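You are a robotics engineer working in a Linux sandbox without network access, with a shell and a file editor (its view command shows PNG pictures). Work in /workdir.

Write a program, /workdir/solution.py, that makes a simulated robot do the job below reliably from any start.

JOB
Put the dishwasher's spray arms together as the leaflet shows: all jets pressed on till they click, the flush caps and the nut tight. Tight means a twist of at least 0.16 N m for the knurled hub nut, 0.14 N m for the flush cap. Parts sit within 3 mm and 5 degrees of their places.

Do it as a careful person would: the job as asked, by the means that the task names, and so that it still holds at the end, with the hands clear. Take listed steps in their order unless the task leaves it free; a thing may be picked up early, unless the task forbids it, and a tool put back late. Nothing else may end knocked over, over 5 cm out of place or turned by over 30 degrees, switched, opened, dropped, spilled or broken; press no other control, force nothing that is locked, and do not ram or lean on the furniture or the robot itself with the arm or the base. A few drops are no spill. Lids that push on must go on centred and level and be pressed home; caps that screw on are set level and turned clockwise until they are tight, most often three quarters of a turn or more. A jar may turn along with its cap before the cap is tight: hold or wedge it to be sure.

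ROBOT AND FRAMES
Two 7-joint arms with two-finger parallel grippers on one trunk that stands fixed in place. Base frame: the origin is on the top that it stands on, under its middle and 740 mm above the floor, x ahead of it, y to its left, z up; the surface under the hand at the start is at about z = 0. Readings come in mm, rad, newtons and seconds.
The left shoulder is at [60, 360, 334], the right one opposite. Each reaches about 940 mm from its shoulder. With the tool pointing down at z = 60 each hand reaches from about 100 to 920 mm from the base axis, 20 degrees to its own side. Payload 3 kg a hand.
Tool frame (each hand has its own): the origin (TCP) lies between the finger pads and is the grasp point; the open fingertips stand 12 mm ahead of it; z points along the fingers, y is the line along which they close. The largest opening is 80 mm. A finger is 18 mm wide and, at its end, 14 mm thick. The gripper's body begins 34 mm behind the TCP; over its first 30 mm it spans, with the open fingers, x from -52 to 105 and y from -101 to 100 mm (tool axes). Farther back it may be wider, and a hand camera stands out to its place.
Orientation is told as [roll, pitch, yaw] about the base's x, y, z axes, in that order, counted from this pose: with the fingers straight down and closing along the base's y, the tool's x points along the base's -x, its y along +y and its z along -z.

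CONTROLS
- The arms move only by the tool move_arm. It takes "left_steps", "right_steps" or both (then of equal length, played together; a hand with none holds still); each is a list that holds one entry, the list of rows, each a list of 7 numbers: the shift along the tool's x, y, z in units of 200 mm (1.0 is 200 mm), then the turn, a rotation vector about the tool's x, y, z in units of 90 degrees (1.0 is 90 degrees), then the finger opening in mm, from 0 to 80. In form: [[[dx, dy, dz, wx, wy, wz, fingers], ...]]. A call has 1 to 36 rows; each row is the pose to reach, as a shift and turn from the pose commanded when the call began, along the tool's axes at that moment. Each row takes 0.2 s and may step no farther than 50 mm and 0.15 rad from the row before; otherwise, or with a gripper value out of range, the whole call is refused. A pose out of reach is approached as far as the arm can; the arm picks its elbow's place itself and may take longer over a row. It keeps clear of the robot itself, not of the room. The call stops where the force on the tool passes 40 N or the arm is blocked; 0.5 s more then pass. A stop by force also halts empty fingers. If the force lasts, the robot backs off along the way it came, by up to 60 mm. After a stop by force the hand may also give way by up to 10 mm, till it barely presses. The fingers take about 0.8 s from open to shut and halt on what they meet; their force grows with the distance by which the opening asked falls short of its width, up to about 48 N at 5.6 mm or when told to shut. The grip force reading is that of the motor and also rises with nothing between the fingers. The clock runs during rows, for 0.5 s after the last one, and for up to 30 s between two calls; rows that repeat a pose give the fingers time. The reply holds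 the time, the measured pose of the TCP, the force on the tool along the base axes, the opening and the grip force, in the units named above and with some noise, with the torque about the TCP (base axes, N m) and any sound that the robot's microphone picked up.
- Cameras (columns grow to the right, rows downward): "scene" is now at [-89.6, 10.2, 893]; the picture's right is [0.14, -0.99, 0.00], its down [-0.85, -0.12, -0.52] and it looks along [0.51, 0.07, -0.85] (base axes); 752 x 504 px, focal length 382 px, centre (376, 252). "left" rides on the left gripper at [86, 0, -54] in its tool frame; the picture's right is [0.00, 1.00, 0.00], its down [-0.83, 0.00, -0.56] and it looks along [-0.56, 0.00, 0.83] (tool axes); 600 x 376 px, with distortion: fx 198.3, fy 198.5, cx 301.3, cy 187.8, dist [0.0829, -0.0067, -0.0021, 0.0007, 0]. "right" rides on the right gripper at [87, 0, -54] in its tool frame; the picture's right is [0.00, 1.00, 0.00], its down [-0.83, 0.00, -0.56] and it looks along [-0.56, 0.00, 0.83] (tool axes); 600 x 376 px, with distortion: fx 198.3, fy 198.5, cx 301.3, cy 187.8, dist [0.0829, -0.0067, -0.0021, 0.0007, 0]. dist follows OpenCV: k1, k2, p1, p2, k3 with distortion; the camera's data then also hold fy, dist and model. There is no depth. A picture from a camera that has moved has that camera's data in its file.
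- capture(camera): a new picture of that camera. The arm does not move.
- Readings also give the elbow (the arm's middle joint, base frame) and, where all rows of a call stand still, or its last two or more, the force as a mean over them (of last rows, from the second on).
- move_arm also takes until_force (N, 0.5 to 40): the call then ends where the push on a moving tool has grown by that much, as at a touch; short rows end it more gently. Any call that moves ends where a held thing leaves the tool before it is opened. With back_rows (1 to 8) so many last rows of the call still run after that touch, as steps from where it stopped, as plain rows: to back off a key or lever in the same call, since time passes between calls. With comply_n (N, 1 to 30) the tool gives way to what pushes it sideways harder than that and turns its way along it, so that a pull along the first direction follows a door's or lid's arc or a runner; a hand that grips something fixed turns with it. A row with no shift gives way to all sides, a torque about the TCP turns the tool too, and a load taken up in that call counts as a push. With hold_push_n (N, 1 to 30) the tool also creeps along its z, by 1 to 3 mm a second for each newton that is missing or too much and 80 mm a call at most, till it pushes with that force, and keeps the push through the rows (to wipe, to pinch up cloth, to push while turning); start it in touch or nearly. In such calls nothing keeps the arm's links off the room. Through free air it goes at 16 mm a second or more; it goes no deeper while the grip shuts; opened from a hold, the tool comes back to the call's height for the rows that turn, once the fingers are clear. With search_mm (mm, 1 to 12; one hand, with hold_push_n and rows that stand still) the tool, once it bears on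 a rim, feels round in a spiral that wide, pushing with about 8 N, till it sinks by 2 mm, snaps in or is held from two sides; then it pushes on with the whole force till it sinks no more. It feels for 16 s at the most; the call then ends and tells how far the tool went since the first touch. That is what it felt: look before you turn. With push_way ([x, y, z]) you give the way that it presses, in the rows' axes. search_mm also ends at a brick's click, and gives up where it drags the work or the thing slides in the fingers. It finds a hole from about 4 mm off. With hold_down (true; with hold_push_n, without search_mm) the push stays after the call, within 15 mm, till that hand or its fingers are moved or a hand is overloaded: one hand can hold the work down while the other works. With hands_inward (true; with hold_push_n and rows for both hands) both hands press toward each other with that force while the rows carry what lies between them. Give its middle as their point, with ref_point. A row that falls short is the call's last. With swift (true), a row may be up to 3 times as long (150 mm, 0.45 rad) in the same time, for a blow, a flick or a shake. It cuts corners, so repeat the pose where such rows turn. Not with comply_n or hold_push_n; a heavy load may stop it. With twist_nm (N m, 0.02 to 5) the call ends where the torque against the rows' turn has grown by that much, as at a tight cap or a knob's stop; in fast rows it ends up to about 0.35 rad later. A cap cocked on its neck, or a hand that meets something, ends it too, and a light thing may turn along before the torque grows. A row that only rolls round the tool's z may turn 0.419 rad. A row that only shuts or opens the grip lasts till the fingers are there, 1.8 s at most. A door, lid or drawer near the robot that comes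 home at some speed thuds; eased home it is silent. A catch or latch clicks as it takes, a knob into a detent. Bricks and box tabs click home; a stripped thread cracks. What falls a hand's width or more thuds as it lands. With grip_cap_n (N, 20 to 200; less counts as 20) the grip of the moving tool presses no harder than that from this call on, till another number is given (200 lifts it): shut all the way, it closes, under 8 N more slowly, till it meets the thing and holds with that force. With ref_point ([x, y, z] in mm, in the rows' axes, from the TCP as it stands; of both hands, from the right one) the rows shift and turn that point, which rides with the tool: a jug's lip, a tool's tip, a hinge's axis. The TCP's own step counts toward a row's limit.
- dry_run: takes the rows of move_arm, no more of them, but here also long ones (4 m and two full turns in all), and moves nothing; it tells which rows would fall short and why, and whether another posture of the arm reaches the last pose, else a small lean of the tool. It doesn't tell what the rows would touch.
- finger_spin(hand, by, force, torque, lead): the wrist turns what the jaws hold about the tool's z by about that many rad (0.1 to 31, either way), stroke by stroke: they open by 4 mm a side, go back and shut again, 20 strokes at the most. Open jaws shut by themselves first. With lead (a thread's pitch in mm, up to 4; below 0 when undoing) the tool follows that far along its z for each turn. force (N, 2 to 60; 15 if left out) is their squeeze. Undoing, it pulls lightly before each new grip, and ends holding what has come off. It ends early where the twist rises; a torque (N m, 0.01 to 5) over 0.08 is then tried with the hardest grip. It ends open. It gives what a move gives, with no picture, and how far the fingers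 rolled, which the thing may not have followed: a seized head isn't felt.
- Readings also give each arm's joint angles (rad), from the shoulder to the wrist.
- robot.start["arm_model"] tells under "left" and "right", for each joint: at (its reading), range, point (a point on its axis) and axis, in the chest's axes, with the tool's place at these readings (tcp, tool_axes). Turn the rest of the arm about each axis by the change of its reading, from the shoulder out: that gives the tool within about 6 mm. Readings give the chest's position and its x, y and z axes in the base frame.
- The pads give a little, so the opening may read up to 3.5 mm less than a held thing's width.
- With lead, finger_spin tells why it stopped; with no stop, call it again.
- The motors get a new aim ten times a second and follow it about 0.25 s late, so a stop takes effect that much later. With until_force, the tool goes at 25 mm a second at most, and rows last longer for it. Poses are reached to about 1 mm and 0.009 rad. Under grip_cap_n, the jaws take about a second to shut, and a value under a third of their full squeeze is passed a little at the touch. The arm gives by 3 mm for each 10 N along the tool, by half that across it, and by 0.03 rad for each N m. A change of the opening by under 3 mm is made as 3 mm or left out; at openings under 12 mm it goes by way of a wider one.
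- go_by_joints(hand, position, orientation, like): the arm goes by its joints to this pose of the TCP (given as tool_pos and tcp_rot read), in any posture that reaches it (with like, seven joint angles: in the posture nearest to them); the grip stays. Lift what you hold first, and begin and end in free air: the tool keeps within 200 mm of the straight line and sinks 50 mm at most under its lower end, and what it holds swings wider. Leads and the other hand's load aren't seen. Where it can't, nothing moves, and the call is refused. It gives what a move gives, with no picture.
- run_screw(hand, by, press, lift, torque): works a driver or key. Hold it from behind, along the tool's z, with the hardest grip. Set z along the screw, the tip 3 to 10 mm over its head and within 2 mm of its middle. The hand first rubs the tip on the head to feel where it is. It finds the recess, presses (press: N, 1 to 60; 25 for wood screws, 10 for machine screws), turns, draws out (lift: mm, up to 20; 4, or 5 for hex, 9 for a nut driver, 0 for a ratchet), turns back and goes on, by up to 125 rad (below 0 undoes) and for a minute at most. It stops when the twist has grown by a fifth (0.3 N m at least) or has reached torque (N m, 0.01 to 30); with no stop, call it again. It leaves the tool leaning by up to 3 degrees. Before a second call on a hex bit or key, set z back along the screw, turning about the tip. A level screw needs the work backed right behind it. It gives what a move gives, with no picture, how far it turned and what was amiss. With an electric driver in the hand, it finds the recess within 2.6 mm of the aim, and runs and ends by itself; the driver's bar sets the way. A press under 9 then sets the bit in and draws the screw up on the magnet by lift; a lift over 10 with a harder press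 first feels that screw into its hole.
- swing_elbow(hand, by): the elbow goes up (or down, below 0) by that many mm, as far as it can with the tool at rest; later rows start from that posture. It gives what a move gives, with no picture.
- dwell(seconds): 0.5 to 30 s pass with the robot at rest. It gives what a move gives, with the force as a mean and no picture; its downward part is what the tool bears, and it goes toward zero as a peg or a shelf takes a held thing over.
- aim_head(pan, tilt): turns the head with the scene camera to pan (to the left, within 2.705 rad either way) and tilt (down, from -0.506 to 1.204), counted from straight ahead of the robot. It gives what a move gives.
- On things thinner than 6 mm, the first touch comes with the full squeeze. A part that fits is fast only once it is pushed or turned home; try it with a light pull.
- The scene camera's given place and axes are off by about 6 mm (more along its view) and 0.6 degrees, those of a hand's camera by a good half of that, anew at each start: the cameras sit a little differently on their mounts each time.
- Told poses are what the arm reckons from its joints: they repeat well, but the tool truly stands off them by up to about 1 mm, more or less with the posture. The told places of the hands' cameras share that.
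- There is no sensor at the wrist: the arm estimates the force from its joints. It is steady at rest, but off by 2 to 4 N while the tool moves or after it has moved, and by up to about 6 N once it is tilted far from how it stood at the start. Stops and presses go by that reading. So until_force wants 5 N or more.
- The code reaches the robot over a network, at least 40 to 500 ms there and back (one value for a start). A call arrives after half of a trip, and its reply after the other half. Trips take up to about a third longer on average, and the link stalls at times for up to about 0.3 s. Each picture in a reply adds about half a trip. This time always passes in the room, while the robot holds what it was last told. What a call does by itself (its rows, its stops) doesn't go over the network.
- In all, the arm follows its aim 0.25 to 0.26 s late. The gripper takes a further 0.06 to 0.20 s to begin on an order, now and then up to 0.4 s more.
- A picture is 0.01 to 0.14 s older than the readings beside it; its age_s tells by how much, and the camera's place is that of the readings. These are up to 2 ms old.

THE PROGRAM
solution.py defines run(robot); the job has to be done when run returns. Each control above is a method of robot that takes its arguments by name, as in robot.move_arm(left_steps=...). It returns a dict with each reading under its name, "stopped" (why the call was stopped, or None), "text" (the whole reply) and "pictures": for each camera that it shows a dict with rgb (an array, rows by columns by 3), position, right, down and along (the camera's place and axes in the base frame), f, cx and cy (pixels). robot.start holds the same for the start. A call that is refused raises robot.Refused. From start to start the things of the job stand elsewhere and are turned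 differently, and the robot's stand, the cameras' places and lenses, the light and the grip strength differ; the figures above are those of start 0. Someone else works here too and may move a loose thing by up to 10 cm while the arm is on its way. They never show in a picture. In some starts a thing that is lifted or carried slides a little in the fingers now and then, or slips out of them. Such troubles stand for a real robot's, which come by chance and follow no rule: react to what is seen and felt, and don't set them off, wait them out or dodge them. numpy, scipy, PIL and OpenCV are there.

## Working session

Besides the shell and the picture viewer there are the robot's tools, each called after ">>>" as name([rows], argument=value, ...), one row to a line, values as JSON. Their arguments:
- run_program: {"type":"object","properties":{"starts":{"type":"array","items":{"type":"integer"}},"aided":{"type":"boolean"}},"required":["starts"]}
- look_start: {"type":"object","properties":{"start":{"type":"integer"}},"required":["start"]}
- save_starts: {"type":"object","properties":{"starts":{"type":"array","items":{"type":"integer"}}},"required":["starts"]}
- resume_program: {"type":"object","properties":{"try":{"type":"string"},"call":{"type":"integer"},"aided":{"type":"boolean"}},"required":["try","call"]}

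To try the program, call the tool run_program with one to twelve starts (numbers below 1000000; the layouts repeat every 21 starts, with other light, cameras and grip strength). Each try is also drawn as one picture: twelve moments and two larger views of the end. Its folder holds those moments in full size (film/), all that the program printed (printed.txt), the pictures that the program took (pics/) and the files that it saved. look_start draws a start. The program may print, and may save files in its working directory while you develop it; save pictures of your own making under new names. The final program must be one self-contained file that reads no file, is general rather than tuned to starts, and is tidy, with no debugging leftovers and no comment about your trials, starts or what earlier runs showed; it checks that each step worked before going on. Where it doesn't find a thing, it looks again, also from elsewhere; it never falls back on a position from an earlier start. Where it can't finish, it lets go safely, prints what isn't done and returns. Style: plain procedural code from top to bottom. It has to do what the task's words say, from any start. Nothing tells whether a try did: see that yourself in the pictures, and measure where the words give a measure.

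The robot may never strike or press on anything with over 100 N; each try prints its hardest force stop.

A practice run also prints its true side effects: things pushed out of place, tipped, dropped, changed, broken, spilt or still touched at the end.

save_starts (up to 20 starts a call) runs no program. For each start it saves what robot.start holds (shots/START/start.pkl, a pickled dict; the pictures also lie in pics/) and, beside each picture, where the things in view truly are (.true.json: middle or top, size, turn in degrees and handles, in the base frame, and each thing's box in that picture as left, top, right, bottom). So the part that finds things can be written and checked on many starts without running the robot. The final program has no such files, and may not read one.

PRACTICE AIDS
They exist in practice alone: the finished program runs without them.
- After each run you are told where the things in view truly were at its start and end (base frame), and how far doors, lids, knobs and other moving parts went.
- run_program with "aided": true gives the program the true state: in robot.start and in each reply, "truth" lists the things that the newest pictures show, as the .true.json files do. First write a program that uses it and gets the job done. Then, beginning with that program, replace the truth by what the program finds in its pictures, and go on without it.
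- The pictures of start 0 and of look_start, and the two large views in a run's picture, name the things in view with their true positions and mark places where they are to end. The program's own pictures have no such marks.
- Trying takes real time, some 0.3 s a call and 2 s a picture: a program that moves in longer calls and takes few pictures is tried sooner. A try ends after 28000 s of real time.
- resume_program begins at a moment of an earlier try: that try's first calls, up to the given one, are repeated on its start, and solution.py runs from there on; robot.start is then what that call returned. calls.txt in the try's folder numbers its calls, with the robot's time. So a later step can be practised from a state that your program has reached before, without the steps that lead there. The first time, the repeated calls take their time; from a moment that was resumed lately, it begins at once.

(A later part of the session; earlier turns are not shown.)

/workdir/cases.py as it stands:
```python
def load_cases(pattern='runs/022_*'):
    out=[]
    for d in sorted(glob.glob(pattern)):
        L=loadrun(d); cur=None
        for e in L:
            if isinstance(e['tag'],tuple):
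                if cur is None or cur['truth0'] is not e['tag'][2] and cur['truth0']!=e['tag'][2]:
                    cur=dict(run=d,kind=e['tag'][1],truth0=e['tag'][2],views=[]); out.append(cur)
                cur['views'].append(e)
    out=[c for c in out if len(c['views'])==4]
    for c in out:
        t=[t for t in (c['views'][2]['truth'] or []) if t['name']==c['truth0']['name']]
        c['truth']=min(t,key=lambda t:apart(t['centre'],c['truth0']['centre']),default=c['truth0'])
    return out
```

```bash
cd /workdir && cat src/30_handling.py src/35_recover.py
```

```text
# ---------------------------------------------------------------- the wash arm

def wash_marks():
    """The dark bores that the wash arm shows by now, as (distance along it, height, radius)."""
    nipples = [(s, BAR_TOP + 17, NOZZLE) if ("blue jet", s) in state["on"] else (s, NIPPLE_TOP, BORE) for s in WASH_NIPPLES]
    return nipples + [(s, NECK_TOP, 7.9) for s in NECKS if ("flush cap", s) not in state["on"]]


def survey_table(robot):
    """Takes the wash arm's rough pose from the head camera, with the hands out of its view."""
    for hand in HANDS:
        if not state[hand]["holds arm"]:
            park(robot, hand)
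    state["arm"] = spot_wash_arm(camera(robot.capture(camera="scene")["pictures"]["scene"]))


def locate_arm(robot, hand, s, stretch=0.015):
    """Looks at the wash arm from over the place s along it. Returns the picture and the bores seen, by their place."""
    misses = 0
    for _ in range(7):
        over = along_arm(state["arm"], s * (misses != 1), TRAVEL + 50 * (misses == 1))
        travel(robot, hand, over)
        pic = look(robot, hand)
        found = match_row(pic, wash_marks(), state["arm"], 115, stretch)
        if found:
            state["arm"] = found[0]
            if misses != 1 and apart(along_arm(state["arm"], s), over) < 8:
                return pic, {mark[0]: bore for mark, bore in found[1]}
        misses = 0 if found else misses + 1
        if misses == 2:
            survey_table(robot)
    raise Setback("the wash arm is not to be seen")


def confirm_arm(robot, hand):
    """Makes sure by a picture from where the hand is that the wash arm has not been moved."""
    pic = look(robot, hand)
    marks = [(along_arm(state["arm"], s), z, radius) for s, z, radius in wash_marks()]
    marks += [(along_arm(state["arm"] - CROSSWISE, s), RINSE_TOP + 17, NOZZLE) for kind, s in state["on"] if kind == "white jet"]
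    if not any(find_bores(pic, place, z, 3, radius) for place, z, radius in marks):
        raise Setback("the wash arm is no longer where it was seen")


def calibrate(robot, hand):
    """Finds how the hand's camera sits on its mount, by looking at the wash arm's bores from several sides."""
    park(robot, OTHER[hand])
    state[hand].update(mount=np.zeros(6), rise=0.0, width=32)
    locate_arm(robot, hand, 110 * SIDE[hand], stretch=0.15)
    target, pics = along_arm(state["arm"], 110 * SIDE[hand], 26), []
    for angles in ((0, 0, 0), (-1.3, 0, 0), (0, 0, -0.43), (0, 0.52, 0), (0, 0, 0.43), (1.3, 0, 0), (0, -0.35, 0)):
        go(robot, hand, target - attitude(*angles) @ [-9, 0, 88], np.array(angles, float))
        pics.append(look(robot, hand))
    mount, arm = np.zeros(6), state["arm"]
    for stretch in (0.15, 0.03):
        matches = [(pic, match_row(pic, wash_marks(), arm, 30, stretch)) for pic in (remounted(pic, mount) for pic in pics)]
        views = [(pic, match[1]) for pic, match in matches if match]
        if len(views) < 6:
            raise Setback("too few views show the wash arm")
        change, arm, rise, misfit = solve_mount(views, arm)
        mount += change
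    if misfit > 0.7:
        raise Setback("the views of the wash arm do not agree")
    state[hand].update(mount=mount, rise=rise)
    state["arm"] = arm


def hold_arm(robot, hand):
    """Grips the wash arm by its end, so that it cannot turn, and eases that end off the table."""
    s = 208 * SIDE[hand]
    state[hand]["width"] = 56
    locate_arm(robot, hand, s)
    angles = np.array([state["arm"][2] - np.pi * (s > 0), 0, 0])
    go(robot, hand, along_arm(state["arm"], s, TRAVEL - 15), angles)
    for z in (52, TIP + 3):
        if lower(robot, hand, along_arm(state["arm"], s, z), angles) > 3:
            raise Setback("something is in the way beside the wash arm")
        settle(robot, hand, along_arm(state["arm"], s, z), angles)
    fingers(robot, hand, 0, grip_cap_n=200)
    state[hand]["holds arm"] = True
    if not 35 < opening(hand) < 43:
        raise Setback("the grip missed the wash arm")
    sink(robot, {hand: -0.8})


# ---------------------------------------------------------------- fetching and placing

def reaches(hand, place):
    return NEAREST < apart(place, SHOULDER[hand]) < FARTHEST


def site(kind, s):
    """The place over the table where a part belongs."""
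    return along_arm(state["arm"] - CROSSWISE * (kind in ("white jet", "red jet")), s)


def on_site(kind, place, within):
    return any(apart(place, site(kind, s)) < within for s in PARTS[kind]["sites"])


def lies_low(kind, foot):
    """Whether a foot is at the height of the table or of a tray."""
    return -4 < foot[2] < (7.5 if "jet" in kind else 15.5)


def viewpoints():
    return [(x, state["arm"][1] + y) for y in (-480, -340, -170, 0, 170, 340, 500) for x in (290, 400, 530)]


def hand_for(place, hand):
    """That hand, unless the place is out of its reach or far on the other side."""
    across = -SIDE[hand] * np.array([place[1] - state["arm"][1], place[1]])
    return hand if np.all(across < (200, 265)) and reaches(hand, place) else OTHER[hand]


def look_down(robot, hand, kind, place, yaw=0.0):
    """A picture from over a place, with the fingers opened for that kind of part."""
    park(robot, OTHER[hand])
    state[hand]["width"] = 2 * size_of(kind)[0] + 8
    travel(robot, hand, np.array(place, float), yaw)
    return look(robot, hand)


def search(robot, hand, kind):
    """Looks for an upright loose part, first where its kind was last seen and then all over the table.

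    Returns the hand that found it, if possible the given one, and two sightings of it.
    """
    last = state["last seen"][kind]
    for x, y in [(np.clip(last[0], 290, 530), last[1])] + sorted(viewpoints(), key=lambda at: apart(at, last) + 200 * (at[0] < 300)):
        finder = hand_for((x, y), hand)
        first = look_down(robot, finder, kind, (x, y, 130))
        spots = [spot for spot in sight(first, kind, np.array([x + 30, y, 4.0]), (140, 130)) if reaches(finder, spot)]
        if not spots:
            continue
        second = look_down(robot, finder, kind, (x, y + np.copysign(60, state["arm"][1] - y), 130))
        for spot in sorted(spots, key=lambda spot: apart(spot, (x, y))):
            for again in sight(second, kind, spot[:3], 10, spot[3:]):
                foot, miss = triangulate(kind, [(first, spot), (second, again)])
                if miss < 1.5 and lies_low(kind, foot) and not on_site(kind, foot, 20):
                    state["last seen"][kind] = foot
                    return finder, [(first, spot), (second, again)]
    state["astray"].add(kind)
    raise Setback(f"no loose {kind} is to be seen")


def look_closer(robot, hand, kind, sightings, foot):
    """Adds a sighting of the part from where the hand is now; returns its foot, on the support nearest in height."""
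    pic = look(robot, hand)
    spots = [spot for spot in sight(pic, kind, foot, 8, sightings[-1][1][3:], known=True) if apart(spot, foot) < 8]
    if spots:
        sightings.append((pic, spots[0]))
        foot, miss = triangulate(kind, sightings)
    if not spots or miss > 2.0:
        raise Setback(f"the {kind} is no longer where it was seen")
    z, height = foot[2] - 0.7, size_of(kind)[1]
    z = next((support for support in SUPPORTS if abs(support - z) <= 2), z)
    steepest, spot = sightings[2]
    return to_height(steepest, spot[:3] + height * UP, z + height) - height * UP


def grasp(robot, hand, kind, foot, place, angles, leeway=2.0):
    """Lowers the open fingers beside the part toward that pose and shuts them. Tells whether they hold it and nothing else."""
    radius, height = size_of(kind)
    if lower(robot, hand, place, angles, stride=3.0) > 1.5:
        sink(robot, {hand: -0.7})
    if tool(hand)[0][2] - TIP > foot[2] + max(0.6 * height, 2.5):
        return False
    fingers(robot, hand, 0, grip_cap_n=20 if height < 6 else 200)
    if abs(opening(hand) - PARTS[kind]["width"]) > (7 if kind == "hub seal" else leeway):
        fingers(robot, hand, 2 * radius + 8)
        return False
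    gap = foot - tool(hand)[0]
    state[hand]["load"] = {"kind": kind, "width": opening(hand), "offset": np.array([gap @ unit(angles[0]), 0, gap[2]]),
                           "pitch": angles[1] * np.cos(angles[0]), "home": foot}
    return True


def pick(robot, hand, kind, sightings):
    """Grips the sighted part from above and lifts it. A tray's rim beside it calls for a higher or a crosswise grip."""
    foot = triangulate(kind, sightings)[0]
    travel(robot, hand, at_height(foot, 95))
    foot = look_closer(robot, hand, kind, sightings, foot)
    above = foot + (size_of(kind)[1] + TIP + 8) * UP
    angles = np.array([wrap(sightings[2][1][3], np.pi), lean(hand, above), 0])
    if lower(robot, hand, above, angles) > 3:
        raise Setback(f"something is in the way over the {kind}")
    settle(robot, hand, above, angles)
    if kind != "rinse arm":
        foot = look_closer(robot, hand, kind, sightings, foot)
    place = foot + (PARTS[kind]["tips"] + TIP) * UP
    held = grasp(robot, hand, kind, foot, place, angles)
    if not held and 2 < foot[2] < TRAY_RIM:
        held = grasp(robot, hand, kind, foot, at_height(foot, TRAY_RIM + 0.7 + TIP), angles)
    for aside in (-4.5, 4.5):
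        if not held and "jet" in kind and foot[2] <= 2:
            crosswise, shift = angles - CROSSWISE[::-1], [0, aside, 0]
            go(robot, hand, above + shift, crosswise, [(at_height(tool(hand)[0], 48), tool(hand)[1]), (at_height(above, 48), crosswise)])
            settle(robot, hand, above + shift, crosswise)
            held = grasp(robot, hand, kind, foot, place + shift, crosswise)
    if not held:
        raise Setback(f"the grip missed the {kind}")
    lift(robot, hand)


def let_go(robot, hand):
    """Opens the fingers a little and lifts the hand off."""
    state[hand].update({"load": None, "holds arm": False})
    if state[hand]["width"] < opening(hand) - 5:
        fingers(robot, hand, min(80, opening(hand) + 8))
    lift(robot, hand)


def set_down(robot, hand, foot, yaw=0.0):
    """Sets the held part down at that place."""
    load = state[hand]["load"]
    place, angles = foot - load["offset"], np.array([yaw, load["pitch"], 0])
    travel(robot, hand, at_height(place, TRAVEL), yaw)
    lower(robot, hand, place + 10 * UP, angles)
    lower(robot, hand, place - 1.5 * UP, angles, slack=5, stride=2.0)
    state["last seen"][load["kind"]] = foot
    let_go(robot, hand)


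def free_spot(s=-140):
    """A place on the table in front of the wash arm that both hands reach."""
    return along_arm(state["arm"], s) - [130, 0, 0]


def fetch(robot, hand, kind):
    """Gets a part into that hand; one that lies out of its reach is passed on by way of the table."""
    if kind in state["astray"]:
        (recover_rinse_arm if kind == "rinse arm" else recover)(robot, hand, kind)
        state["astray"].discard(kind)
    finder, sightings = search(robot, hand, kind)
    pick(robot, finder, kind, sightings)
    if finder != hand:
        set_down(robot, finder, free_spot())
        fetch(robot, hand, kind)


def check_load(pic, hand):
    """Makes sure by the picture that the part has not slid in the fingers.

    They centre it sideways, so a sideways offset in the picture is the camera's: it goes into the mount and into the aim.
    """
    load, (place, angles) = state[hand]["load"], tool(hand)
    kind, height = load["kind"], size_of(load["kind"])[1]
    mark = [-72, 0, RINSE_HEIGHT] if kind == "rinse arm" else height * UP
    mark = place + attitude(*angles) @ attitude(0, load["pitch"]).T @ (load["offset"] + mark)
    if kind == "rinse arm" or "jet" in kind:
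        seen = find_bores(pic, mark, mark[2], 10, BORE if kind == "rinse arm" else NOZZLE)
        if seen and apart(seen[0], mark + [0.7, 0, 0]) > 4.5:
            raise Setback(f"the {kind} has slid in the fingers")
    else:
        foot, share, _ = fit_ring(pic, kind, mark - height * UP)
        seen = [foot] if share > 0.15 else []
    if seen and kind != "rinse arm" and apart(seen[0], mark) < 3.5:
        load["offset"][1] = 0.6 * (seen[0] - mark)[1]
        state[hand]["mount"][0] -= load["offset"][1]
    return (seen[0] - mark)[:2] if seen else None #DEBUG


def slip_on(robot, hand, seat, entry, play, yaw=0.0):
    """Lowers the held part over the pin whose top is at the height entry, till its foot is within play of the seat."""
    load = state[hand]["load"]
    place, angles = seat - load["offset"], np.array([yaw, load["pitch"], 0])
    above = place + (entry + 2.5 - seat[2]) * UP
    if lower(robot, hand, above, angles) < 2.5:
        settle(robot, hand, above, angles)
    confirm_arm(robot, hand)
    if lower(robot, hand, place, angles, slack=play, stride=2.0) > play:
        send(robot, {hand: [(LEVEL, LEVEL)] * 2}, hold_push_n=8, search_mm=3, push_way=(attitude(*angles).T @ -UP).tolist())
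        if lower(robot, hand, at_height(tool(hand)[0], place[2]), angles, slack=play, stride=2.0) > play:
            state["astray"].add(load["kind"])
            raise Setback(f"the {load['kind']} does not go on")


def feel_top(robot, hand, top, width):
    """Touches a part from above with the fingertips that far apart; tells how much higher than top it is."""
    state[hand]["width"] = width
    travel(robot, hand, at_height(top, TRAVEL))
    lower(robot, hand, top + (TIP + 6) * UP, LEVEL)
    return lower(robot, hand, top + (TIP - 4) * UP, LEVEL, slack=5, stride=1.5) - 4


def press(robot, hand, shares):
    """Presses down harder and harder till it snaps; each hand named travels its share. Tells whether it snapped."""
    depth, snapped = 0.0, False
    while not snapped and depth < 18 and state["reply"][hand + "_wrist_force"][2] < 34:
        step = 1.5 if depth else 4.0
        reply = sink(robot, {name: step * share for name, share in shares.items()})
        depth, snapped = depth + step, "snap" in str(reply.get("heard"))
        if reply["stopped"]:
            return snapped
    sink(robot, {name: -depth * share for name, share in shares.items()})
    return snapped


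# ---------------------------------------------------------------- parts that have fallen

def is_fitted(place, pic=None):
    """Whether a place belongs to a part already put on; given a picture, whether it lies behind one in that picture."""
    fitted = [at_height(site(kind, s), 29 if kind in ("blue jet", "flush cap") else 54) for kind, s in state["on"]]
    if pic:
        return any(apart(place, to_height(pic, middle, place[2])) < 16 for middle in fitted)
    return any(apart(place, middle) < 8 and place[2] < middle[2] + 4 for middle in fitted)


def examine(robot, hand, kind, spot):
    """Looks at a spot from three sides. Returns the poses (middle, axis) of the loose parts of that kind near it."""
    pics = [look_down(robot, hand, kind, at_height(spot, 100), yaw) for yaw in (1.3, 0.0, -1.3)]
    guesses = [place for place, _ in lumps(pics, kind, spot, 42, range(4, 64, 4)) if not is_fitted(place)]
    poses = [fit_pose(pics, kind, guess) for guess in guesses[:3]]
    return [pose for pose in poses if pose and not is_fitted(pose[0])]


def stands(kind, middle, axis):
    """Whether a part is upright, and where it can be picked up as usual or where it belongs."""
    return axis[2] == 1 and (lies_low(kind, middle - size_of(kind)[1] / 2 * UP) or on_site(kind, middle, 5))


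def heading_of(axis):
    return wrap(np.arctan2(axis[1], axis[0]), np.pi) if abs(axis[2]) < 1 else 0.0


def carry_clear(robot, hand, kind, middle, axis):
    """Grips a fallen part from above, wherever the fingers find room, and lays it on the free spot with its axis along x."""
    foot = middle - extent(kind, -axis[2]) * UP
    for aside, turn in itertools.product((0, -5, 5), (0, np.pi / 2, np.pi / 4, -np.pi / 4)):
        yaw = wrap(heading_of(axis) + turn, np.pi)
        place = foot + aside * unit(yaw) + (PARTS[kind]["tips"] + TIP) * UP
        above, angles = at_height(place, middle[2] + extent(kind, axis[2]) + TIP + 4), np.array([yaw, lean(hand, place), 0])
        state[hand]["width"] = 2 * extent(kind, axis @ unit(yaw + np.pi / 2)) + 8
        go(robot, hand, at_height(tool(hand)[0], 100), tool(hand)[1])
        go(robot, hand, at_height(place, 100), angles)
        if lower(robot, hand, above, angles) < 3:
            settle(robot, hand, above, angles)
            if grasp(robot, hand, kind, foot, place, angles, leeway=5.0):
                set_down(robot, hand, free_spot(), wrap(yaw - heading_of(axis), np.pi))
                return
    raise Setback(f"the fingers find no room beside the fallen {kind}")


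def turn_over(robot, hand, kind, middle, axis):
    """Grips a part with the hand tipped one way and sets it down with the hand tipped the other way, so that its top comes up."""
    yaw, tilt = heading_of(axis), np.arccos(axis[2])
    first, last = (-0.55, min(0.88, tilt - 0.55)) if axis[0] <= 0 else (0.88, max(-0.55, 0.88 - tilt))
    start, end = (angles_of(Rotation.from_euler("yz", [pitch, yaw])) for pitch in (first, last))
    place = middle - 7 * attitude(*start)[:, 2]
    place[2] = max(place[2], TIP + 3.6)
    above = at_height(place, 45)
    state[hand]["width"] = 2 * size_of(kind)[0] + 8
    go(robot, hand, above, start, [(at_height(place, 100), start)])
    settle(robot, hand, above, start)
    if not grasp(robot, hand, kind, place - TIP * UP, place, start):
        raise Setback(f"the grip missed the fallen {kind}")
    grip = attitude(*start).T @ (middle - tool(hand)[0])
    place = at_height(middle, extent(kind, -np.cos(tilt - abs(last - first))) - 1) - attitude(*end) @ grip
    go(robot, hand, at_height(place, 40), end, [(above, start)])
    lower(robot, hand, at_height(place, max(place[2], TIP + 3)), end, slack=4, stride=2.0)
    let_go(robot, hand)


def stand_up(robot, hand, kind, middle, axis):
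    """Stands a fallen part upright on the free spot, by as many new grips as that takes."""
    spot = free_spot()
    for _ in range(8):
        if apart(middle, spot) > 25 or abs(heading_of(axis)) > 0.4 or hand != "left" or axis[2] == 1:
            carry_clear(robot, hand, kind, middle, axis)
        else:
            turn_over(robot, hand, kind, middle, axis)
        hand, state["last seen"][kind] = "left", spot
        poses = examine(robot, hand, kind, spot)
        if not poses:
            break
        middle, axis = min(poses, key=lambda pose: apart(pose[0], spot))
        if stands(kind, middle, axis):
            return
    raise Setback(f"the {kind} does not come to stand upright")


def recover(robot, hand, kind):
    """Looks all over the table till each loose part of that kind is accounted for, and stands up one that has fallen."""
    leads = []
    for x, y in viewpoints():
        pic = look_down(robot, hand_for((x, y), hand), kind, (x, y, 130))
        leads += [(score - apart(spot, state["last seen"][kind]) / 2500, spot)
                  for spot, score in lumps([pic], kind, (x + 20, y), 150, [12]) if not is_fitted(spot, pic)]
    missing = sum((kind, s) not in state["on"] for s in PARTS[kind]["sites"])
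    visited, standing = [], []
    for _, spot in sorted(leads, key=lambda lead: -lead[0]):
        finder = hand_for(spot, hand)
        if not reaches(finder, spot) or any(apart(spot, other) < 25 for other in visited + standing):
            continue
        visited.append(spot)
        for middle, axis in examine(robot, finder, kind, spot):
            if not stands(kind, middle, axis):
                stand_up(robot, finder, kind, middle, axis)
                return
            if all(apart(middle, other) > 10 for other in standing):
                standing.append(middle)
        if len(standing) >= missing or len(visited) >= missing + 14:
            return


def recover_rinse_arm(robot, hand, kind):
    """Takes a rinse arm that lies askew by its bar, and lays it on the free table beside the wash arm."""
    views = ((at_height(state["arm"], TRAVEL) + [0, y, 0], yaw) for y in range(40, -400, -60) for yaw in (1.3, -1.3))
    poses = (spot_rinse_arm(look_down(robot, hand, kind, over, yaw), over) for over, yaw in views)
    middle, way = next(filter(None, poses), (None, None))
    if middle is None or on_site(kind, middle, 3):
        return
    for s in np.copysign(1, way[2]) * np.array([60, 100, -60, -100]):
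        tips = middle + s * way - 19 * UP
        angles = np.array([heading_of(way), lean(hand, tips + 50 * UP), 0])
        go(robot, hand, at_height(tips, 130), angles, [(at_height(tool(hand)[0], 130), tool(hand)[1])])
        if grasp(robot, hand, kind, tips - 2 * UP, tips + TIP * UP, angles, leeway=26.0):
            turned = np.copysign(np.pi / 2, s)
            go(robot, hand, at_height(free_spot(-10), HIGH), np.array([turned, 0, 0]), [(at_height(tips, HIGH), angles)])
            set_down(robot, hand, free_spot(abs(s) - 70) + 4.5 * UP, turned)
            state["last seen"][kind] = free_spot(-70)
            return
    raise Setback("the fingers find no room beside the fallen rinse arm")
```

```bash
cd /workdir && cat src/40_steps.py src/90_debug.py; cat inject.py; cat mkres.py; cat ev.sh
```

```text
# ---------------------------------------------------------------- the steps of the leaflet

def see_jet(pic, kind, s, seat):
    """Notes and tells whether the picture shows a jet standing on the nipple at s."""
    state["on"].discard((kind, s))
    if any(abs(spot[0] - seat[0]) < 3 and abs(spot[1] - seat[1]) < 8 for spot in sight(pic, kind, seat + 0.5 * UP, 6)):
        state["on"].add((kind, s))
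    return (kind, s) in state["on"]


def press_jet_home(robot, kind, s, seat, shares):
    """Presses a jet onto its nipple: in the grip if it is held, and else or thereafter with the shut fingertips."""
    top, snapped = seat + size_of(kind)[1] * UP, False
    if state["left"]["load"]:
        slip_on(robot, "left", seat + UP, seat[2] + 7.5, 2.0)
        state["on"].add((kind, s))
        snapped = press(robot, "left", shares)
        let_go(robot, "left")
    if not snapped:
        if abs(feel_top(robot, "left", top, 0)) > 3.5:
            raise Setback("no jet is felt on the nipple")
        snapped = press(robot, "left", shares) or tool("left")[0][2] - TIP < top[2] + 0.4
        lift(robot, "left")
    if not snapped:
        raise Setback("the jet has not clicked")


def fit_blue_jet(robot, s):
    kind = "blue jet"
    pic, bores = locate_arm(robot, "left", s)
    if not see_jet(pic, kind, s, along_arm(state["arm"], s, BAR_TOP)):
        fetch(robot, "left", kind)
        pic, bores = locate_arm(robot, "left", s)
        check_load(pic, "left")
    seat = at_height(bores[s], BAR_TOP) if state["left"]["load"] and s in bores else along_arm(state["arm"], s, BAR_TOP)
    press_jet_home(robot, kind, s, seat, {"left": 1.0})
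    pic, _ = locate_arm(robot, "left", s)
    if not see_jet(pic, kind, s, along_arm(state["arm"], s, BAR_TOP)):
        raise Setback("the jet is not seen on its nipple")


def put_on(robot, hand, kind, s, rest, entry):
    """Puts a part loosely on the neck or the hub at s, where its foot is to rest at that height."""
    height = size_of(kind)[1]
    if (kind, s) not in state["on"] and apart(state["last seen"][kind], along_arm(state["arm"], s)) > 15:
        fetch(robot, hand, kind)
        pic, bores = locate_arm(robot, hand, s)
        check_load(pic, hand)
        seat = at_height(bores.get(s, along_arm(state["arm"], s)), rest + 1.0 * (height < 6))
        slip_on(robot, hand, seat, entry, 2.0, yaw=(state["arm"][2] - np.pi / 2) * (kind == "rinse arm"))
        let_go(robot, hand)
    state["on"].add((kind, s))
    locate_arm(robot, hand, s)
    excess = feel_top(robot, hand, along_arm(state["arm"], s, rest + height), 22)
    if excess < -2.5:
        state["on"].discard((kind, s))
        state["last seen"][kind] = along_arm(state["arm"], s) - [30, 0, 0]
    if abs(excess) > 1.8:
        raise Setback(f"its top is {excess:.1f} mm off the height it should have")
    lift(robot, hand)


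def twist_tight(robot, hand, rest):
    """Turns on in small steps till the twist, over its reading at rest, shows the thread's end. Tells whether it did."""
    most = 0.0
    for _ in range(16):
        most = max(most, twist(robot, hand, 0.07)[hand + "_torque"][2] - rest)
        if most > 0.48:
            break
    return most > 0.35


def tighten(robot, hand, kind, s, seat, lead, turns):
    """Screws a part down to its seat, stroke by stroke, while the other hand holds the wash arm."""
    part, height, stroke = PARTS[kind], size_of(kind)[1], 3.4
    park(robot, hand)
    hold_arm(robot, OTHER[hand])
    state[hand]["width"] = part["width"] + 11
    locate_arm(robot, hand, s)
    place, wound = along_arm(state["arm"], s, seat + 6 + TIP), np.array([2.9 if hand == "right" else 0.5, 0, 0])
    if lower(robot, hand, place, LEVEL) > 2:
        raise Setback("the fingers cannot get down beside it")
    settle(robot, hand, place, LEVEL)
    turned, resists, tight = 0.0, False, False
    while not tight:
        if turned > 2 * np.pi * (turns + 1.5):
            raise Setback("it turns without getting tight")
        twist(robot, hand, tool(hand)[1][0] - wound[0])
        settle(robot, hand, place, wound)
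        rest = state["reply"][hand + "_torque"][2]
        fingers(robot, hand, 0, grip_cap_n=200)
        if abs(opening(hand) - part["width"]) > 2.5:
            raise Setback("the grip missed it")
        if resists:
            tight, resists = twist_tight(robot, hand, rest), False
        else:
            resists = bool(twist(robot, hand, stroke, lead, twist_nm=0.4)["stopped"])
        turned += wound[0] - tool(hand)[1][0]
        fingers(robot, hand, part["width"] + 11)
    twist(robot, hand, tool(hand)[1][0])
    lift(robot, hand)
    let_go(robot, OTHER[hand])
    excess = feel_top(robot, hand, at_height(place, seat + height), 22)
    if excess > 1.5:
        raise Setback(f"it is stuck {excess:.1f} mm over its seat")
    lift(robot, hand)


def look_at_nipple(robot, kind, s):
    """Looks at the rinse arm's nipple at s from over it. Returns the picture and the rinse arm's pose."""
    locate_arm(robot, "left", 0)
    rinse = state["arm"] - CROSSWISE
    travel(robot, "left", along_arm(rinse, s, TRAVEL + 15))
    pic = look(robot, "left")
    capped = see_jet(pic, kind, s, along_arm(rinse, s, RINSE_TOP))
    nipple = along_arm(rinse, s, RINSE_TOP + (17 if capped else 7.5))
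    bores = find_bores(pic, nipple, nipple[2], 8, NOZZLE if capped else BORE)
    if not bores:
        raise Setback("the nipple is not where it should be")
    rinse[2] += (bores[0] - nipple) @ unit(rinse[2] + np.pi / 2) / s
    return pic, rinse


def slanted(place, end):
    """The right hand's pose at that place when it leans out of the left one's way, at the rinse arm's near or far end."""
    least = 0.2 if end > 0 else np.interp(place[1], (0, 100), (0, -0.2))
    return place, np.array([0, lean("right", place, SLANT, least), SLANT])


def fit_rinse_jet(robot, kind, s):
    """The rinse arm rocks on its hub, so the right hand backs its other end while the left one presses."""
    park(robot, "right")
    pic, rinse = look_at_nipple(robot, kind, s)
    if (kind, s) not in state["on"]:
        fetch(robot, "left", kind)
        park(robot, "right")
        pic, rinse = look_at_nipple(robot, kind, s)
        check_load(pic, "left")
    far = -124 * np.sign(s)
    touch = along_arm(rinse, far + 2 * np.sign(far), RINSE_TOP + (17 if ("red jet", far) in state["on"] else 7.5))
    angles = slanted(touch + 45 * UP, far)[1]
    backing = touch - attitude(*angles) @ [0, -FINGER, TIP]
    away, state["right"]["width"] = backing + [0, -250, 50], 0
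    travel(robot, "right", away)
    try:
        go(robot, "right", backing + 25 * UP, angles, [slanted(backing + [0, -170, 50], far)])
        if lower(robot, "right", backing, angles) > 3:
            raise Setback("the right hand cannot get down on the rinse arm")
        press_jet_home(robot, kind, s, along_arm(rinse, s, RINSE_TOP), {"left": 1.0, "right": abs(s) / 126})
    finally:
        way = [slanted(at_height(tool("right")[0], backing[2] + 35), far), slanted(away + [0, 80, 0], far)]
        go(robot, "right", away, upright("right", away), way)
    look_at_nipple(robot, kind, s)
    if (kind, s) not in state["on"]:
        raise Setback("the jet is not seen on its nipple")


# ---------------------------------------------------------------- the job

def withdraw(robot, hand):
    """Parks a hand; it keeps a part that it carries."""
    if not state[hand]["load"]:
        let_go(robot, hand)
    park(robot, hand)


def unload(robot, hand):
    load = state[hand]["load"]
    if load:
        set_down(robot, hand, free_spot(-185) if "jet" in load["kind"] else load["home"])
        park(robot, hand)


def tidy_up(robot):
    """Gets both hands clear and sets down what they carry. Each is tried twice, since one arm can block the other."""
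    for action, hand in itertools.product((withdraw, withdraw, unload, unload), HANDS):
        try:
            action(robot, hand)
        except (Setback, robot.Refused) as trouble:
            print(f"while clearing the hands: {trouble}")


def attempt(robot, name, step, *details):
    """Does a step, starting it afresh after each setback. Tells whether it got done."""
    for _ in range(10):
        try:
            step(robot, *details)
            state["astray"].clear()
            return True
        except (Setback, robot.Refused) as trouble:
            print(f"{name}: {trouble}")
            tidy_up(robot)
    return False


def plan():
    """The steps in the leaflet's order, as (name, function, its arguments)."""
    steps = [(f"calibrate the {hand} camera", calibrate, hand) for hand in ("right", "left")]
    steps += [(f"press on the blue jet at {s} mm", fit_blue_jet, s) for s in WASH_NIPPLES]
    for hand, s in zip(("right", "left"), NECKS):
        steps += [(f"put on the {hand} flush cap", put_on, hand, "flush cap", s, 24.0, NECK_TOP),
                  (f"tighten the {hand} flush cap", tighten, hand, "flush cap", s, BAR_TOP, 2.0, 2.0)]
    steps += [(f"put on the {kind}", put_on, "right", kind, 0, rest, entry) for kind, rest, entry in
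              (("hub seal", 28.0, SPINDLE_TOP), ("rinse arm", 32.0, SPINDLE_TOP), ("washer", 48.0, SPINDLE_TOP), ("hub nut", 60.0, STUD_TOP))]
    steps += [("tighten the hub nut", tighten, "right", "hub nut", 0, 52.0, 1.25, 6.4)]
    steps += [(f"press on the {kind} at {s} mm", fit_rinse_jet, kind, s) for kind in ("white jet", "red jet") for s in PARTS[kind]["sites"]]
    return steps


def begin(robot):
    arm = spot_wash_arm(camera(robot.start["pictures"]["scene"]))
    state.update({"reply": robot.start, "arm": arm, "on": set(), "astray": set(),
                  "last seen": {kind: (400, arm[1] + (340 if "jet" in kind else -340)) for kind in PARTS}})
    for hand in HANDS:
        state[hand] = {"width": 80, "mount": np.zeros(6), "rise": 0.0, "load": None, "holds arm": False}


def run(robot):
    begin(robot)
    steps = plan()
    while steps and attempt(robot, *steps[0]):
        steps.pop(0)
    tidy_up(robot)
    print("Not done: " + "; ".join(step[0] for step in steps) if steps else "The spray arms are assembled.")


# ---- DEBUG (not part of the final program)
import pickle as _pickle, time as _time, traceback as _tb, copy as _copy
np.set_printoptions(suppress=True, precision=2, linewidth=220)
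LOG = []; DBG = {'calls': 0, 'truth': None}
NAMES={"blue jet":"blue wash jet","red jet":"red rinse jet","white jet":"white rinse jet","flush cap":"flush cap","hub seal":"hub seal","washer":"bearing washer","hub nut":"knurled hub nut","rinse arm":"rinse arm"}
def _t(): return f"[{state['reply']['t']:7.1f} #{DBG['calls']}]"
def _short(v):
    if isinstance(v, dict): return '{..}' if 'rgb' in v or len(v) > 4 else str({k: _short(x) for k, x in v.items()})
    if isinstance(v, np.ndarray): return str(v.round(2))
    if isinstance(v, (list, tuple)): return '(' + ','.join(_short(x) for x in v) + ')'
    if isinstance(v, float): return f'{v:.2f}'
    return '' if hasattr(v, 'move_arm') else str(v)
def _trace(name, post=None):
    f = globals()[name]
    def g(*a, **k):
        r = f(*a, **k)
        print(_t(), name, ' '.join(_short(x) for x in a)[:110], '->', _short(r)[:150], post(*a) if post else '')
        return r
    globals()[name] = g
def _hand(*a):
    h = [x for x in a if isinstance(x, str) and x in HANDS][0]; r = state['reply']
    return f"p={tool(h)[0].round(1)} F={r[h+'_wrist_force']} Tz={r[h+'_torque'][2]} w={opening(h)} gf={r[h+'_gripper_force']}"
for _n in ('lower', 'fingers', 'feel_top', 'press', 'twist_tight'): _trace(_n, _hand)
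for _n in ('check_load', 'solve_mount', 'grasp', 'carry_clear', 'turn_over', 'recover'): _trace(_n)
def _near(robot, hand, kind, spot):
    return 'TRUE ' + str([(t['centre'], t['tilt']) for t in DBG['truth'] or [] if t['name'] == NAMES[kind] and apart(t['centre'], spot) < 60])
_trace('examine', _near)
_de = differential_evolution
def differential_evolution(*a, **k):
    r = _de(*a, **k); print(_t(), 'fit', r.x[:3].round(1), np.degrees(r.x[3:]).round(), 'score', round(-r.fun, 2)); return r
_lc = look_closer
def look_closer(robot, hand, kind, sightings, foot):
    r = _lc(robot, hand, kind, sightings, foot); f, m = triangulate(kind, sightings); print(_t(), 'closer', kind, r, 'tri', f, round(m, 2)); return r
_trace('locate_arm', lambda *a: f"arm={state['arm'][:2].round(1)} {np.degrees(state['arm'][2]):.1f}")
class _Spy:
    def __init__(s, robot): s._r = robot; s.start = robot.start; s.Refused = robot.Refused
    def move_arm(s, **k):
        r = s._r.move_arm(**k); DBG['calls'] += 1
        for h in HANDS:
            if state[h]['holds arm'] and np.linalg.norm(r[h + '_wrist_force']) > 12: print(f"[{r['t']:7.1f} #{DBG['calls']}] HOLD", h, r[h + '_wrist_force'], r[h + '_tool_pos'], list(k))
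        extra = {a: r.get(a) for a in ('stopped', 'heard') if r.get(a)}
        if 'search_mm' in k: extra['text'] = [l for l in r['text'].split('\n') if 'first touch' in l]
        if 'out of reach' in r['text']: extra['reach'] = [l for l in r['text'].split('\n') if 'out of reach' in l][0][30:] + str([r[h + '_joint angles'] for h in HANDS])
        if extra and not ('until_force' in k and 'as much as was asked' in str(r.get('stopped')) and not r.get('heard')):
            h = [h for h in HANDS if h + '_steps' in k][0]
            print(f"[{r['t']:7.1f} #{DBG['calls']}] EVENT", str(extra)[:420], r[h + '_tool_pos'], r[h + '_wrist_force'], r[h + '_gripper_width'])
        return r
    def swing_elbow(s, **k):
        j = state['reply'][k['hand'] + '_joint angles']; r = s._r.swing_elbow(**k); DBG['calls'] += 1
        print(f"[{r['t']:7.1f} #{DBG['calls']}] SWING", k['hand'], j, '->', r[k['hand'] + '_joint angles'], r[k['hand'] + '_tool_pos']); return r
    def go_by_joints(s, **k):
        j = state['reply'][k['hand'] + '_joint angles']
        try: r = s._r.go_by_joints(**k)
        except s.Refused as e: print(_t(), 'JOINTS refused', j, e); raise
        DBG['calls'] += 1
        print(f"[{r['t']:7.1f} #{DBG['calls']}] JOINTS", k['hand'], j, '->', r[k['hand'] + '_joint angles'], r[k['hand'] + '_tool_pos'], r.get('stopped')); return r
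    def capture(s, camera):
        r = s._r.capture(camera=camera); DBG['calls'] += 1; DBG['truth'] = r.get('truth')
        if camera in HANDS:
            p, a = tool(camera); st = state[camera]
            LOG.append(dict(hand=camera, place=p, angles=a, width=opening(camera), mount=st['mount'].copy(), dz=st['rise'], call=DBG['calls'], tag=DBG.get('step'), truth=r.get('truth'), load=st['load'], arm=state['arm'].copy(), on=set(state['on'])))
            if st['load'] and r.get('truth'):
                c = [t for t in r['truth'] if t['name'] == NAMES[st['load']['kind']]]
                c = min(c, key=lambda t: np.linalg.norm(np.array(t['centre']) - p), default=None)
                if c: print(_t(), 'HELD', c['name'], 'true-assumed', (np.r_[c['centre'][:2], c['foot_top_z'][0]] - p - st['load']['offset']).round(1), 'tilt', c['tilt'])
        return r
    def __getattr__(s, n): return getattr(s._r, n)
_attempt = attempt
def attempt(robot, name, step, *details):
    DBG['step'] = name
    print(_t(), '=====', name, f'(cpu {_time.process_time():.0f})')
    SAVED[name] = (DBG['calls'], _copy.deepcopy({k: v for k, v in state.items() if k != 'reply'}))
    _pickle.dump(LOG, open('log.pkl', 'wb')); _pickle.dump(SAVED, open('saved.pkl', 'wb'))
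    return _attempt(robot, name, step, *details)
SAVED = {}
_run = run
def run(robot):
    try: _run(_Spy(robot))
    except Exception: _tb.print_exc(); print(_tb.format_exc())
    _pickle.dump(LOG, open('log.pkl', 'wb'))

# ---- practice only: lets parts fall while they are carried
_mv = _Spy.move_arm
INJ = {'rng': None, 'load': None, 'at': None, 'done': set()}
def _inject(s, **k):
    if INJ['rng'] is None: INJ['rng'] = np.random.default_rng(int(abs(s.start['left_tool_pos'][0]) * 10) + SEED)
    rng = INJ['rng']
    if state['reply']['t'] > 3300: raise RuntimeError('practice time is up')
    for h in HANDS:
        load = state[h]['load']
        if load and h + '_steps' in k and len(k) == 1:
            if INJ['load'] is not load:
                INJ['load'] = load
                INJ['at'] = int(rng.choice([0, 1, 1, 1])) if DBG['step'] not in INJ['done'] and rng.random() < CHANCE.get(load['kind'], 0.3) else None
                INJ['done'].add(DBG['step'])
            if INJ['at'] is not None:
                INJ['at'] -= 1
                if INJ['at'] < 0:
                    INJ['at'] = None
                    rows = [list(r) for r in k[h + '_steps'][0]][:26]
                    j = int(rng.integers(len(rows)))
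                    rows += [list(rows[-1]) for _ in range(9)]
                    for r in rows[j:j + 3]: r[6] = PARTS[load['kind']]['width'] + 10
                    k = {h + '_steps': [rows]}
                    print(_t(), 'INJECT', load['kind'], 'row', j, 'of', len(rows) - 9, 'from', tool(h)[0])
    return _mv(s, **k)
_Spy.move_arm = _inject
SEED = 2
CHANCE = {'blue jet': 0.04, 'white jet': 0.25, 'red jet': 0.25, 'flush cap': 0.08, 'hub seal': 0.25, 'washer': 0.3, 'hub nut': 0.4, 'rinse arm': 0.25}
"""usage: mkres.py RUN 'step name' [extra.py]  -> builds solution.py that restores the state saved at that step"""
import sys,pickle,base64,subprocess
run,name=sys.argv[1:3]
S=pickle.load(open(f'runs/{run}/saved.pkl','rb'))
name=[k for k in S if name in k][0]
call,st=S[name]
txt=f'''
import base64 as _b
_ST=_pickle.loads(_b.b64decode({base64.b64encode(pickle.dumps(st))!r}))
_begin=begin
def begin(robot):
    state.update(_ST); state['reply']=robot.start; DBG['calls']={call}
    if 'after_restore' in globals(): after_restore(robot)
_plan=plan
def plan():
    p=_plan(); k=[s[0] for s in p].index({name!r}); return p[k:][:globals().get('NSTEPS',99)]
'''
if len(sys.argv)>3: txt+=open(sys.argv[3]).read()
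open('/tmp/res.py','w').write(txt)
subprocess.run(['./build.sh','/tmp/res.py'])
print(run,name,'call',call)
#!/bin/bash
# setbacks per run
for d in "$@"; do echo "=== $d"; grep -v '^\[' $d/printed.txt | cut -c1-190 | sed -E 's/\[[-0-9. ]+\]/[..]/' | uniq -c; done
```

```bash
cd /workdir && ./ev.sh runs/033_* ; cat /tmp/show.py; cat /tmp/ds.py; cat ld.py; cat sub.py; nproc
```

```text
=== runs/033_start64
      1 press on the blue jet at -154 mm: the blue jet is no longer where it was seen
      1 put on the hub nut: the hub nut slipped out of the fingers
      1 put on the hub nut: its top is -4.6 mm off the height it should have
      1 press on the red jet at 124 mm: the red jet slipped out of the fingers
      1 press on the red jet at -124 mm: the red jet slipped out of the fingers
      1 press on the red jet at -124 mm: the right hand did not get to [..]: stopped in row 10 (right hand): the force on the tool passed its limit at 40 N (the readings are from afte
      6 press on the red jet at -124 mm: no loose red jet is to be seen
      1 Traceback (most recent call last):
      1   File "solution.py", line 1397, in run
      1     try: _run(_Spy(robot))
      1          ~~~~^^^^^^^^^^^^^
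      1   File "solution.py", line 1314, in run
      1     while steps and attempt(robot, *steps[..]):
      1                     ~~~~~~~^^^^^^^^^^^^^^^^^^
      1   File "solution.py", line 1393, in attempt
      1     return _attempt(robot, name, step, *details)
      1   File "solution.py", line 1280, in attempt
      1     step(robot, *details)
      1     ~~~~^^^^^^^^^^^^^^^^^
      1   File "solution.py", line 1228, in fit_rinse_jet
      1     fetch(robot, "left", kind)
      1     ~~~~~^^^^^^^^^^^^^^^^^^^^^
      1   File "solution.py", line 900, in fetch
      1     (recover_rinse_arm if kind == "rinse arm" else recover)(robot, hand, kind)
      1     ~~~~~~~~~~~~~~~~~~~~~~~~~~~~~~~~~~~~~~~~~~~~~~~~~~~~~~~^^^^^^^^^^^^^^^^^^^
      1   File "solution.py", line 1335, in g
      1     r = f(*a, **k)
      1   File "solution.py", line 1054, in recover
      1     pic = look_down(robot, hand_for((x, y), hand), kind, (x, y, 130))
      1   File "solution.py", line 785, in look_down
      1     park(robot, OTHER[hand])
      1     ~~~~^^^^^^^^^^^^^^^^^^^^
      1   File "solution.py", line 635, in park
      1     untwist(robot, hand, 0.6)
      1     ~~~~~~~^^^^^^^^^^^^^^^^^^
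      1   File "solution.py", line 610, in untwist
      1     go(robot, hand, place, upright(hand, place))
      1     ~~^^^^^^^^^^^^^^^^^^^^^^^^^^^^^^^^^^^^^^^^^^
      1   File "solution.py", line 590, in go
      1     glide(robot, hand, [*by_way_of, (place, angles)], 42.0)
      1     ~~~~~^^^^^^^^^^^^^^^^^^^^^^^^^^^^^^^^^^^^^^^^^^^^^^^^^^
      1   File "solution.py", line 585, in glide
      1     if send(robot, {hand: rows}, **options)["stopped"]:
      1        ~~~~^^^^^^^^^^^^^^^^^^^^^^^^^^^^^^^^
      1   File "solution.py", line 548, in send
      1     state["reply"] = robot.move_arm(**steps, **options)
      1                      ~~~~~~~~~~~~~~^^^^^^^^^^^^^^^^^^^^
      1   File "solution.py", line 1407, in _inject
      1     if state['reply']['t'] > 3300: raise RuntimeError('practice time is up')
      1                                    ^^^^^^^^^^^^^^^^^^^^^^^^^^^^^^^^^^^^^^^^^
      1 RuntimeError: practice time is up
      1 Traceback (most recent call last):
      1   File "solution.py", line 1397, in run
      1     try: _run(_Spy(robot))
      1          ~~~~^^^^^^^^^^^^^
      1   File "solution.py", line 1314, in run
      1     while steps and attempt(robot, *steps[..]):
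      1                     ~~~~~~~^^^^^^^^^^^^^^^^^^
      1   File "solution.py", line 1393, in attempt
      1     return _attempt(robot, name, step, *details)
      1   File "solution.py", line 1280, in attempt
      1     step(robot, *details)
      1     ~~~~^^^^^^^^^^^^^^^^^
      1   File "solution.py", line 1228, in fit_rinse_jet
      1     fetch(robot, "left", kind)
      1     ~~~~~^^^^^^^^^^^^^^^^^^^^^
      1   File "solution.py", line 900, in fetch
      1     (recover_rinse_arm if kind == "rinse arm" else recover)(robot, hand, kind)
      1     ~~~~~~~~~~~~~~~~~~~~~~~~~~~~~~~~~~~~~~~~~~~~~~~~~~~~~~~^^^^^^^^^^^^^^^^^^^
      1   File "solution.py", line 1335, in g
      1     r = f(*a, **k)
      1   File "solution.py", line 1054, in recover
      1     pic = look_down(robot, hand_for((x, y), hand), kind, (x, y, 130))
      1   File "solution.py", line 785, in look_down
      1     park(robot, OTHER[hand])
      1     ~~~~^^^^^^^^^^^^^^^^^^^^
      1   File "solution.py", line 635, in park
      1     untwist(robot, hand, 0.6)
      1     ~~~~~~~^^^^^^^^^^^^^^^^^^
      1   File "solution.py", line 610, in untwist
      1     go(robot, hand, place, upright(hand, place))
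      1     ~~^^^^^^^^^^^^^^^^^^^^^^^^^^^^^^^^^^^^^^^^^^
      1   File "solution.py", line 590, in go
      1     glide(robot, hand, [*by_way_of, (place, angles)], 42.0)
      1     ~~~~~^^^^^^^^^^^^^^^^^^^^^^^^^^^^^^^^^^^^^^^^^^^^^^^^^^
      1   File "solution.py", line 585, in glide
      1     if send(robot, {hand: rows}, **options)["stopped"]:
      1        ~~~~^^^^^^^^^^^^^^^^^^^^^^^^^^^^^^^^
      1   File "solution.py", line 548, in send
      1     state["reply"] = robot.move_arm(**steps, **options)
      1                      ~~~~~~~~~~~~~~^^^^^^^^^^^^^^^^^^^^
      1   File "solution.py", line 1407, in _inject
      1     if state['reply']['t'] > 3300: raise RuntimeError('practice time is up')
      1                                    ^^^^^^^^^^^^^^^^^^^^^^^^^^^^^^^^^^^^^^^^^
      1 RuntimeError: practice time is up
      1 
=== runs/033_start65
      1 put on the hub seal: the hub seal slipped out of the fingers
      1 put on the hub seal: its top is -4.1 mm off the height it should have
      1 press on the red jet at 124 mm: the red jet slipped out of the fingers
      1 press on the red jet at -124 mm: the red jet slipped out of the fingers
      1 The spray arms are assembled.
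=== runs/033_start67
      1 put on the washer: the washer slipped out of the fingers
      1 The spray arms are assembled.
=== runs/033_start68
      1 put on the left flush cap: the flush cap slipped out of the fingers
      1 The spray arms are assembled.
=== runs/033_start69
      1 put on the hub seal: the hub seal slipped out of the fingers
      1 put on the hub seal: its top is -3.9 mm off the height it should have
      8 put on the hub seal: the hub seal is no longer where it was seen
      1 Not done: put on the hub seal; put on the rinse arm; put on the washer; put on the hub nut; tighten the hub nut; press on the white jet at -72 mm; press on the white jet at 72 mm; press on t
=== runs/033_start70
      1 put on the hub seal: the hub seal slipped out of the fingers
      1 put on the hub seal: its top is -4.3 mm off the height it should have
      5 put on the hub seal: the hub seal is no longer where it was seen
      1 put on the hub seal: something is in the way over the hub seal
      1 put on the hub seal: the grip missed the hub seal
      1 put on the hub seal: something is in the way over the hub seal
      1 Not done: put on the hub seal; put on the rinse arm; put on the washer; put on the hub nut; tighten the hub nut; press on the white jet at -72 mm; press on the white jet at 72 mm; press on t
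=== runs/033_start72
      1 press on the blue jet at -70 mm: the blue jet is no longer where it was seen
      1 put on the hub seal: the hub seal slipped out of the fingers
      1 put on the washer: the washer slipped out of the fingers
      1 put on the washer: the fingers find no room beside the fallen washer
      1 press on the white jet at -72 mm: the white jet slipped out of the fingers
      1 The spray arms are assembled.
=== runs/033_start73
      1 press on the blue jet at -154 mm: the blue jet slipped out of the fingers
      1 put on the washer: the washer slipped out of the fingers
      1 put on the washer: its top is -4.0 mm off the height it should have
      8 put on the washer: the grip missed the washer
      1 Not done: put on the washer; put on the hub nut; tighten the hub nut; press on the white jet at -72 mm; press on the white jet at 72 mm; press on the red jet at 124 mm; press on the red jet 
exec(open('/tmp/ds.py').read())
def show(items,out,size=70,z=3):
    rows=[]
    for run,calls,c in items:
        L=loadrun('runs/'+run); r=[]
        for call in calls:
            e=min(L,key=lambda e:abs(e['call']-call))
            p=mk(e); u,v=project(p,np.array(c,float)).astype(int); im=np.pad(p['rgb'],((size,size),(size,size),(0,0)))[v:v+2*size,u:u+2*size]
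            r.append(cv2.resize(im,None,fx=z,fy=z,interpolation=cv2.INTER_CUBIC))
        rows.append(np.hstack(r))
    cv2.imwrite(out,np.clip(np.vstack(rows),0,255).astype(np.uint8)[...,::-1])
exec(open('/workdir/core.py').read()); exec(open('/workdir/ld.py').read()); exec(open('/workdir/cases.py').read())
NAMES={"blue jet":"blue wash jet","red jet":"red rinse jet","white jet":"white rinse jet","flush cap":"flush cap","hub seal":"hub seal","washer":"bearing washer","hub nut":"knurled hub nut","rinse arm":"rinse arm"}
def triples():
    out=[]
    for d in sorted(glob.glob('runs/028_*')+glob.glob('runs/030_*')):
        L=loadrun(d)
        for i in range(len(L)-2):
            t=L[i:i+3]
            if all(abs(e['angles'][0]-y)<0.1 and abs(e['place'][2]-100)<4 for e,y in zip(t,(1.3,0,-1.3))):
                kind=[k for k in PARTS if k in t[0]['tag']][0]
                if kind=='rinse arm': continue
                spot=t[1]['place']*[1,1,0]
                tr=[x for e in t for x in e['truth'] if x['name']==NAMES[kind] and apart(x['centre'],spot)<50]
                out.append(dict(run=d,kind=kind,views=t,spot=spot,truth=tr[:1],call=t[2]['call']))
    return out
import pickle,glob,lib0,time,sys,json
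def loadrun(d,mounts=True):
    log=pickle.load(open(d+'/log.pkl','rb'))
    files=sorted(f for f in glob.glob(d+'/pics/*.png') if 'scene' not in f and '/000_' not in f)
    files.sort(key=lambda f:int(f.split('/')[-1].split('_')[0]))
    for e,f in zip(log,files): e['file']=f
    return [e for e in log if 'file' in e]
def mk(e,mount=None):
    pic=remounted(camera(lib0.load(e['file'])),e['mount'] if mount is None else mount)
    pic['at'][2]-=e.get('dz',0)
    hide_gripper(pic,e['place'],attitude(*e['angles']),e['width']); return pic
np.set_printoptions(suppress=True,precision=2,linewidth=200)
def sub(f, a, b):
    f='/workdir/src/'+f; s=open(f).read(); assert s.count(a)==1, (f,a,s.count(a)); open(f,'w').write(s.replace(a,b))
2
```

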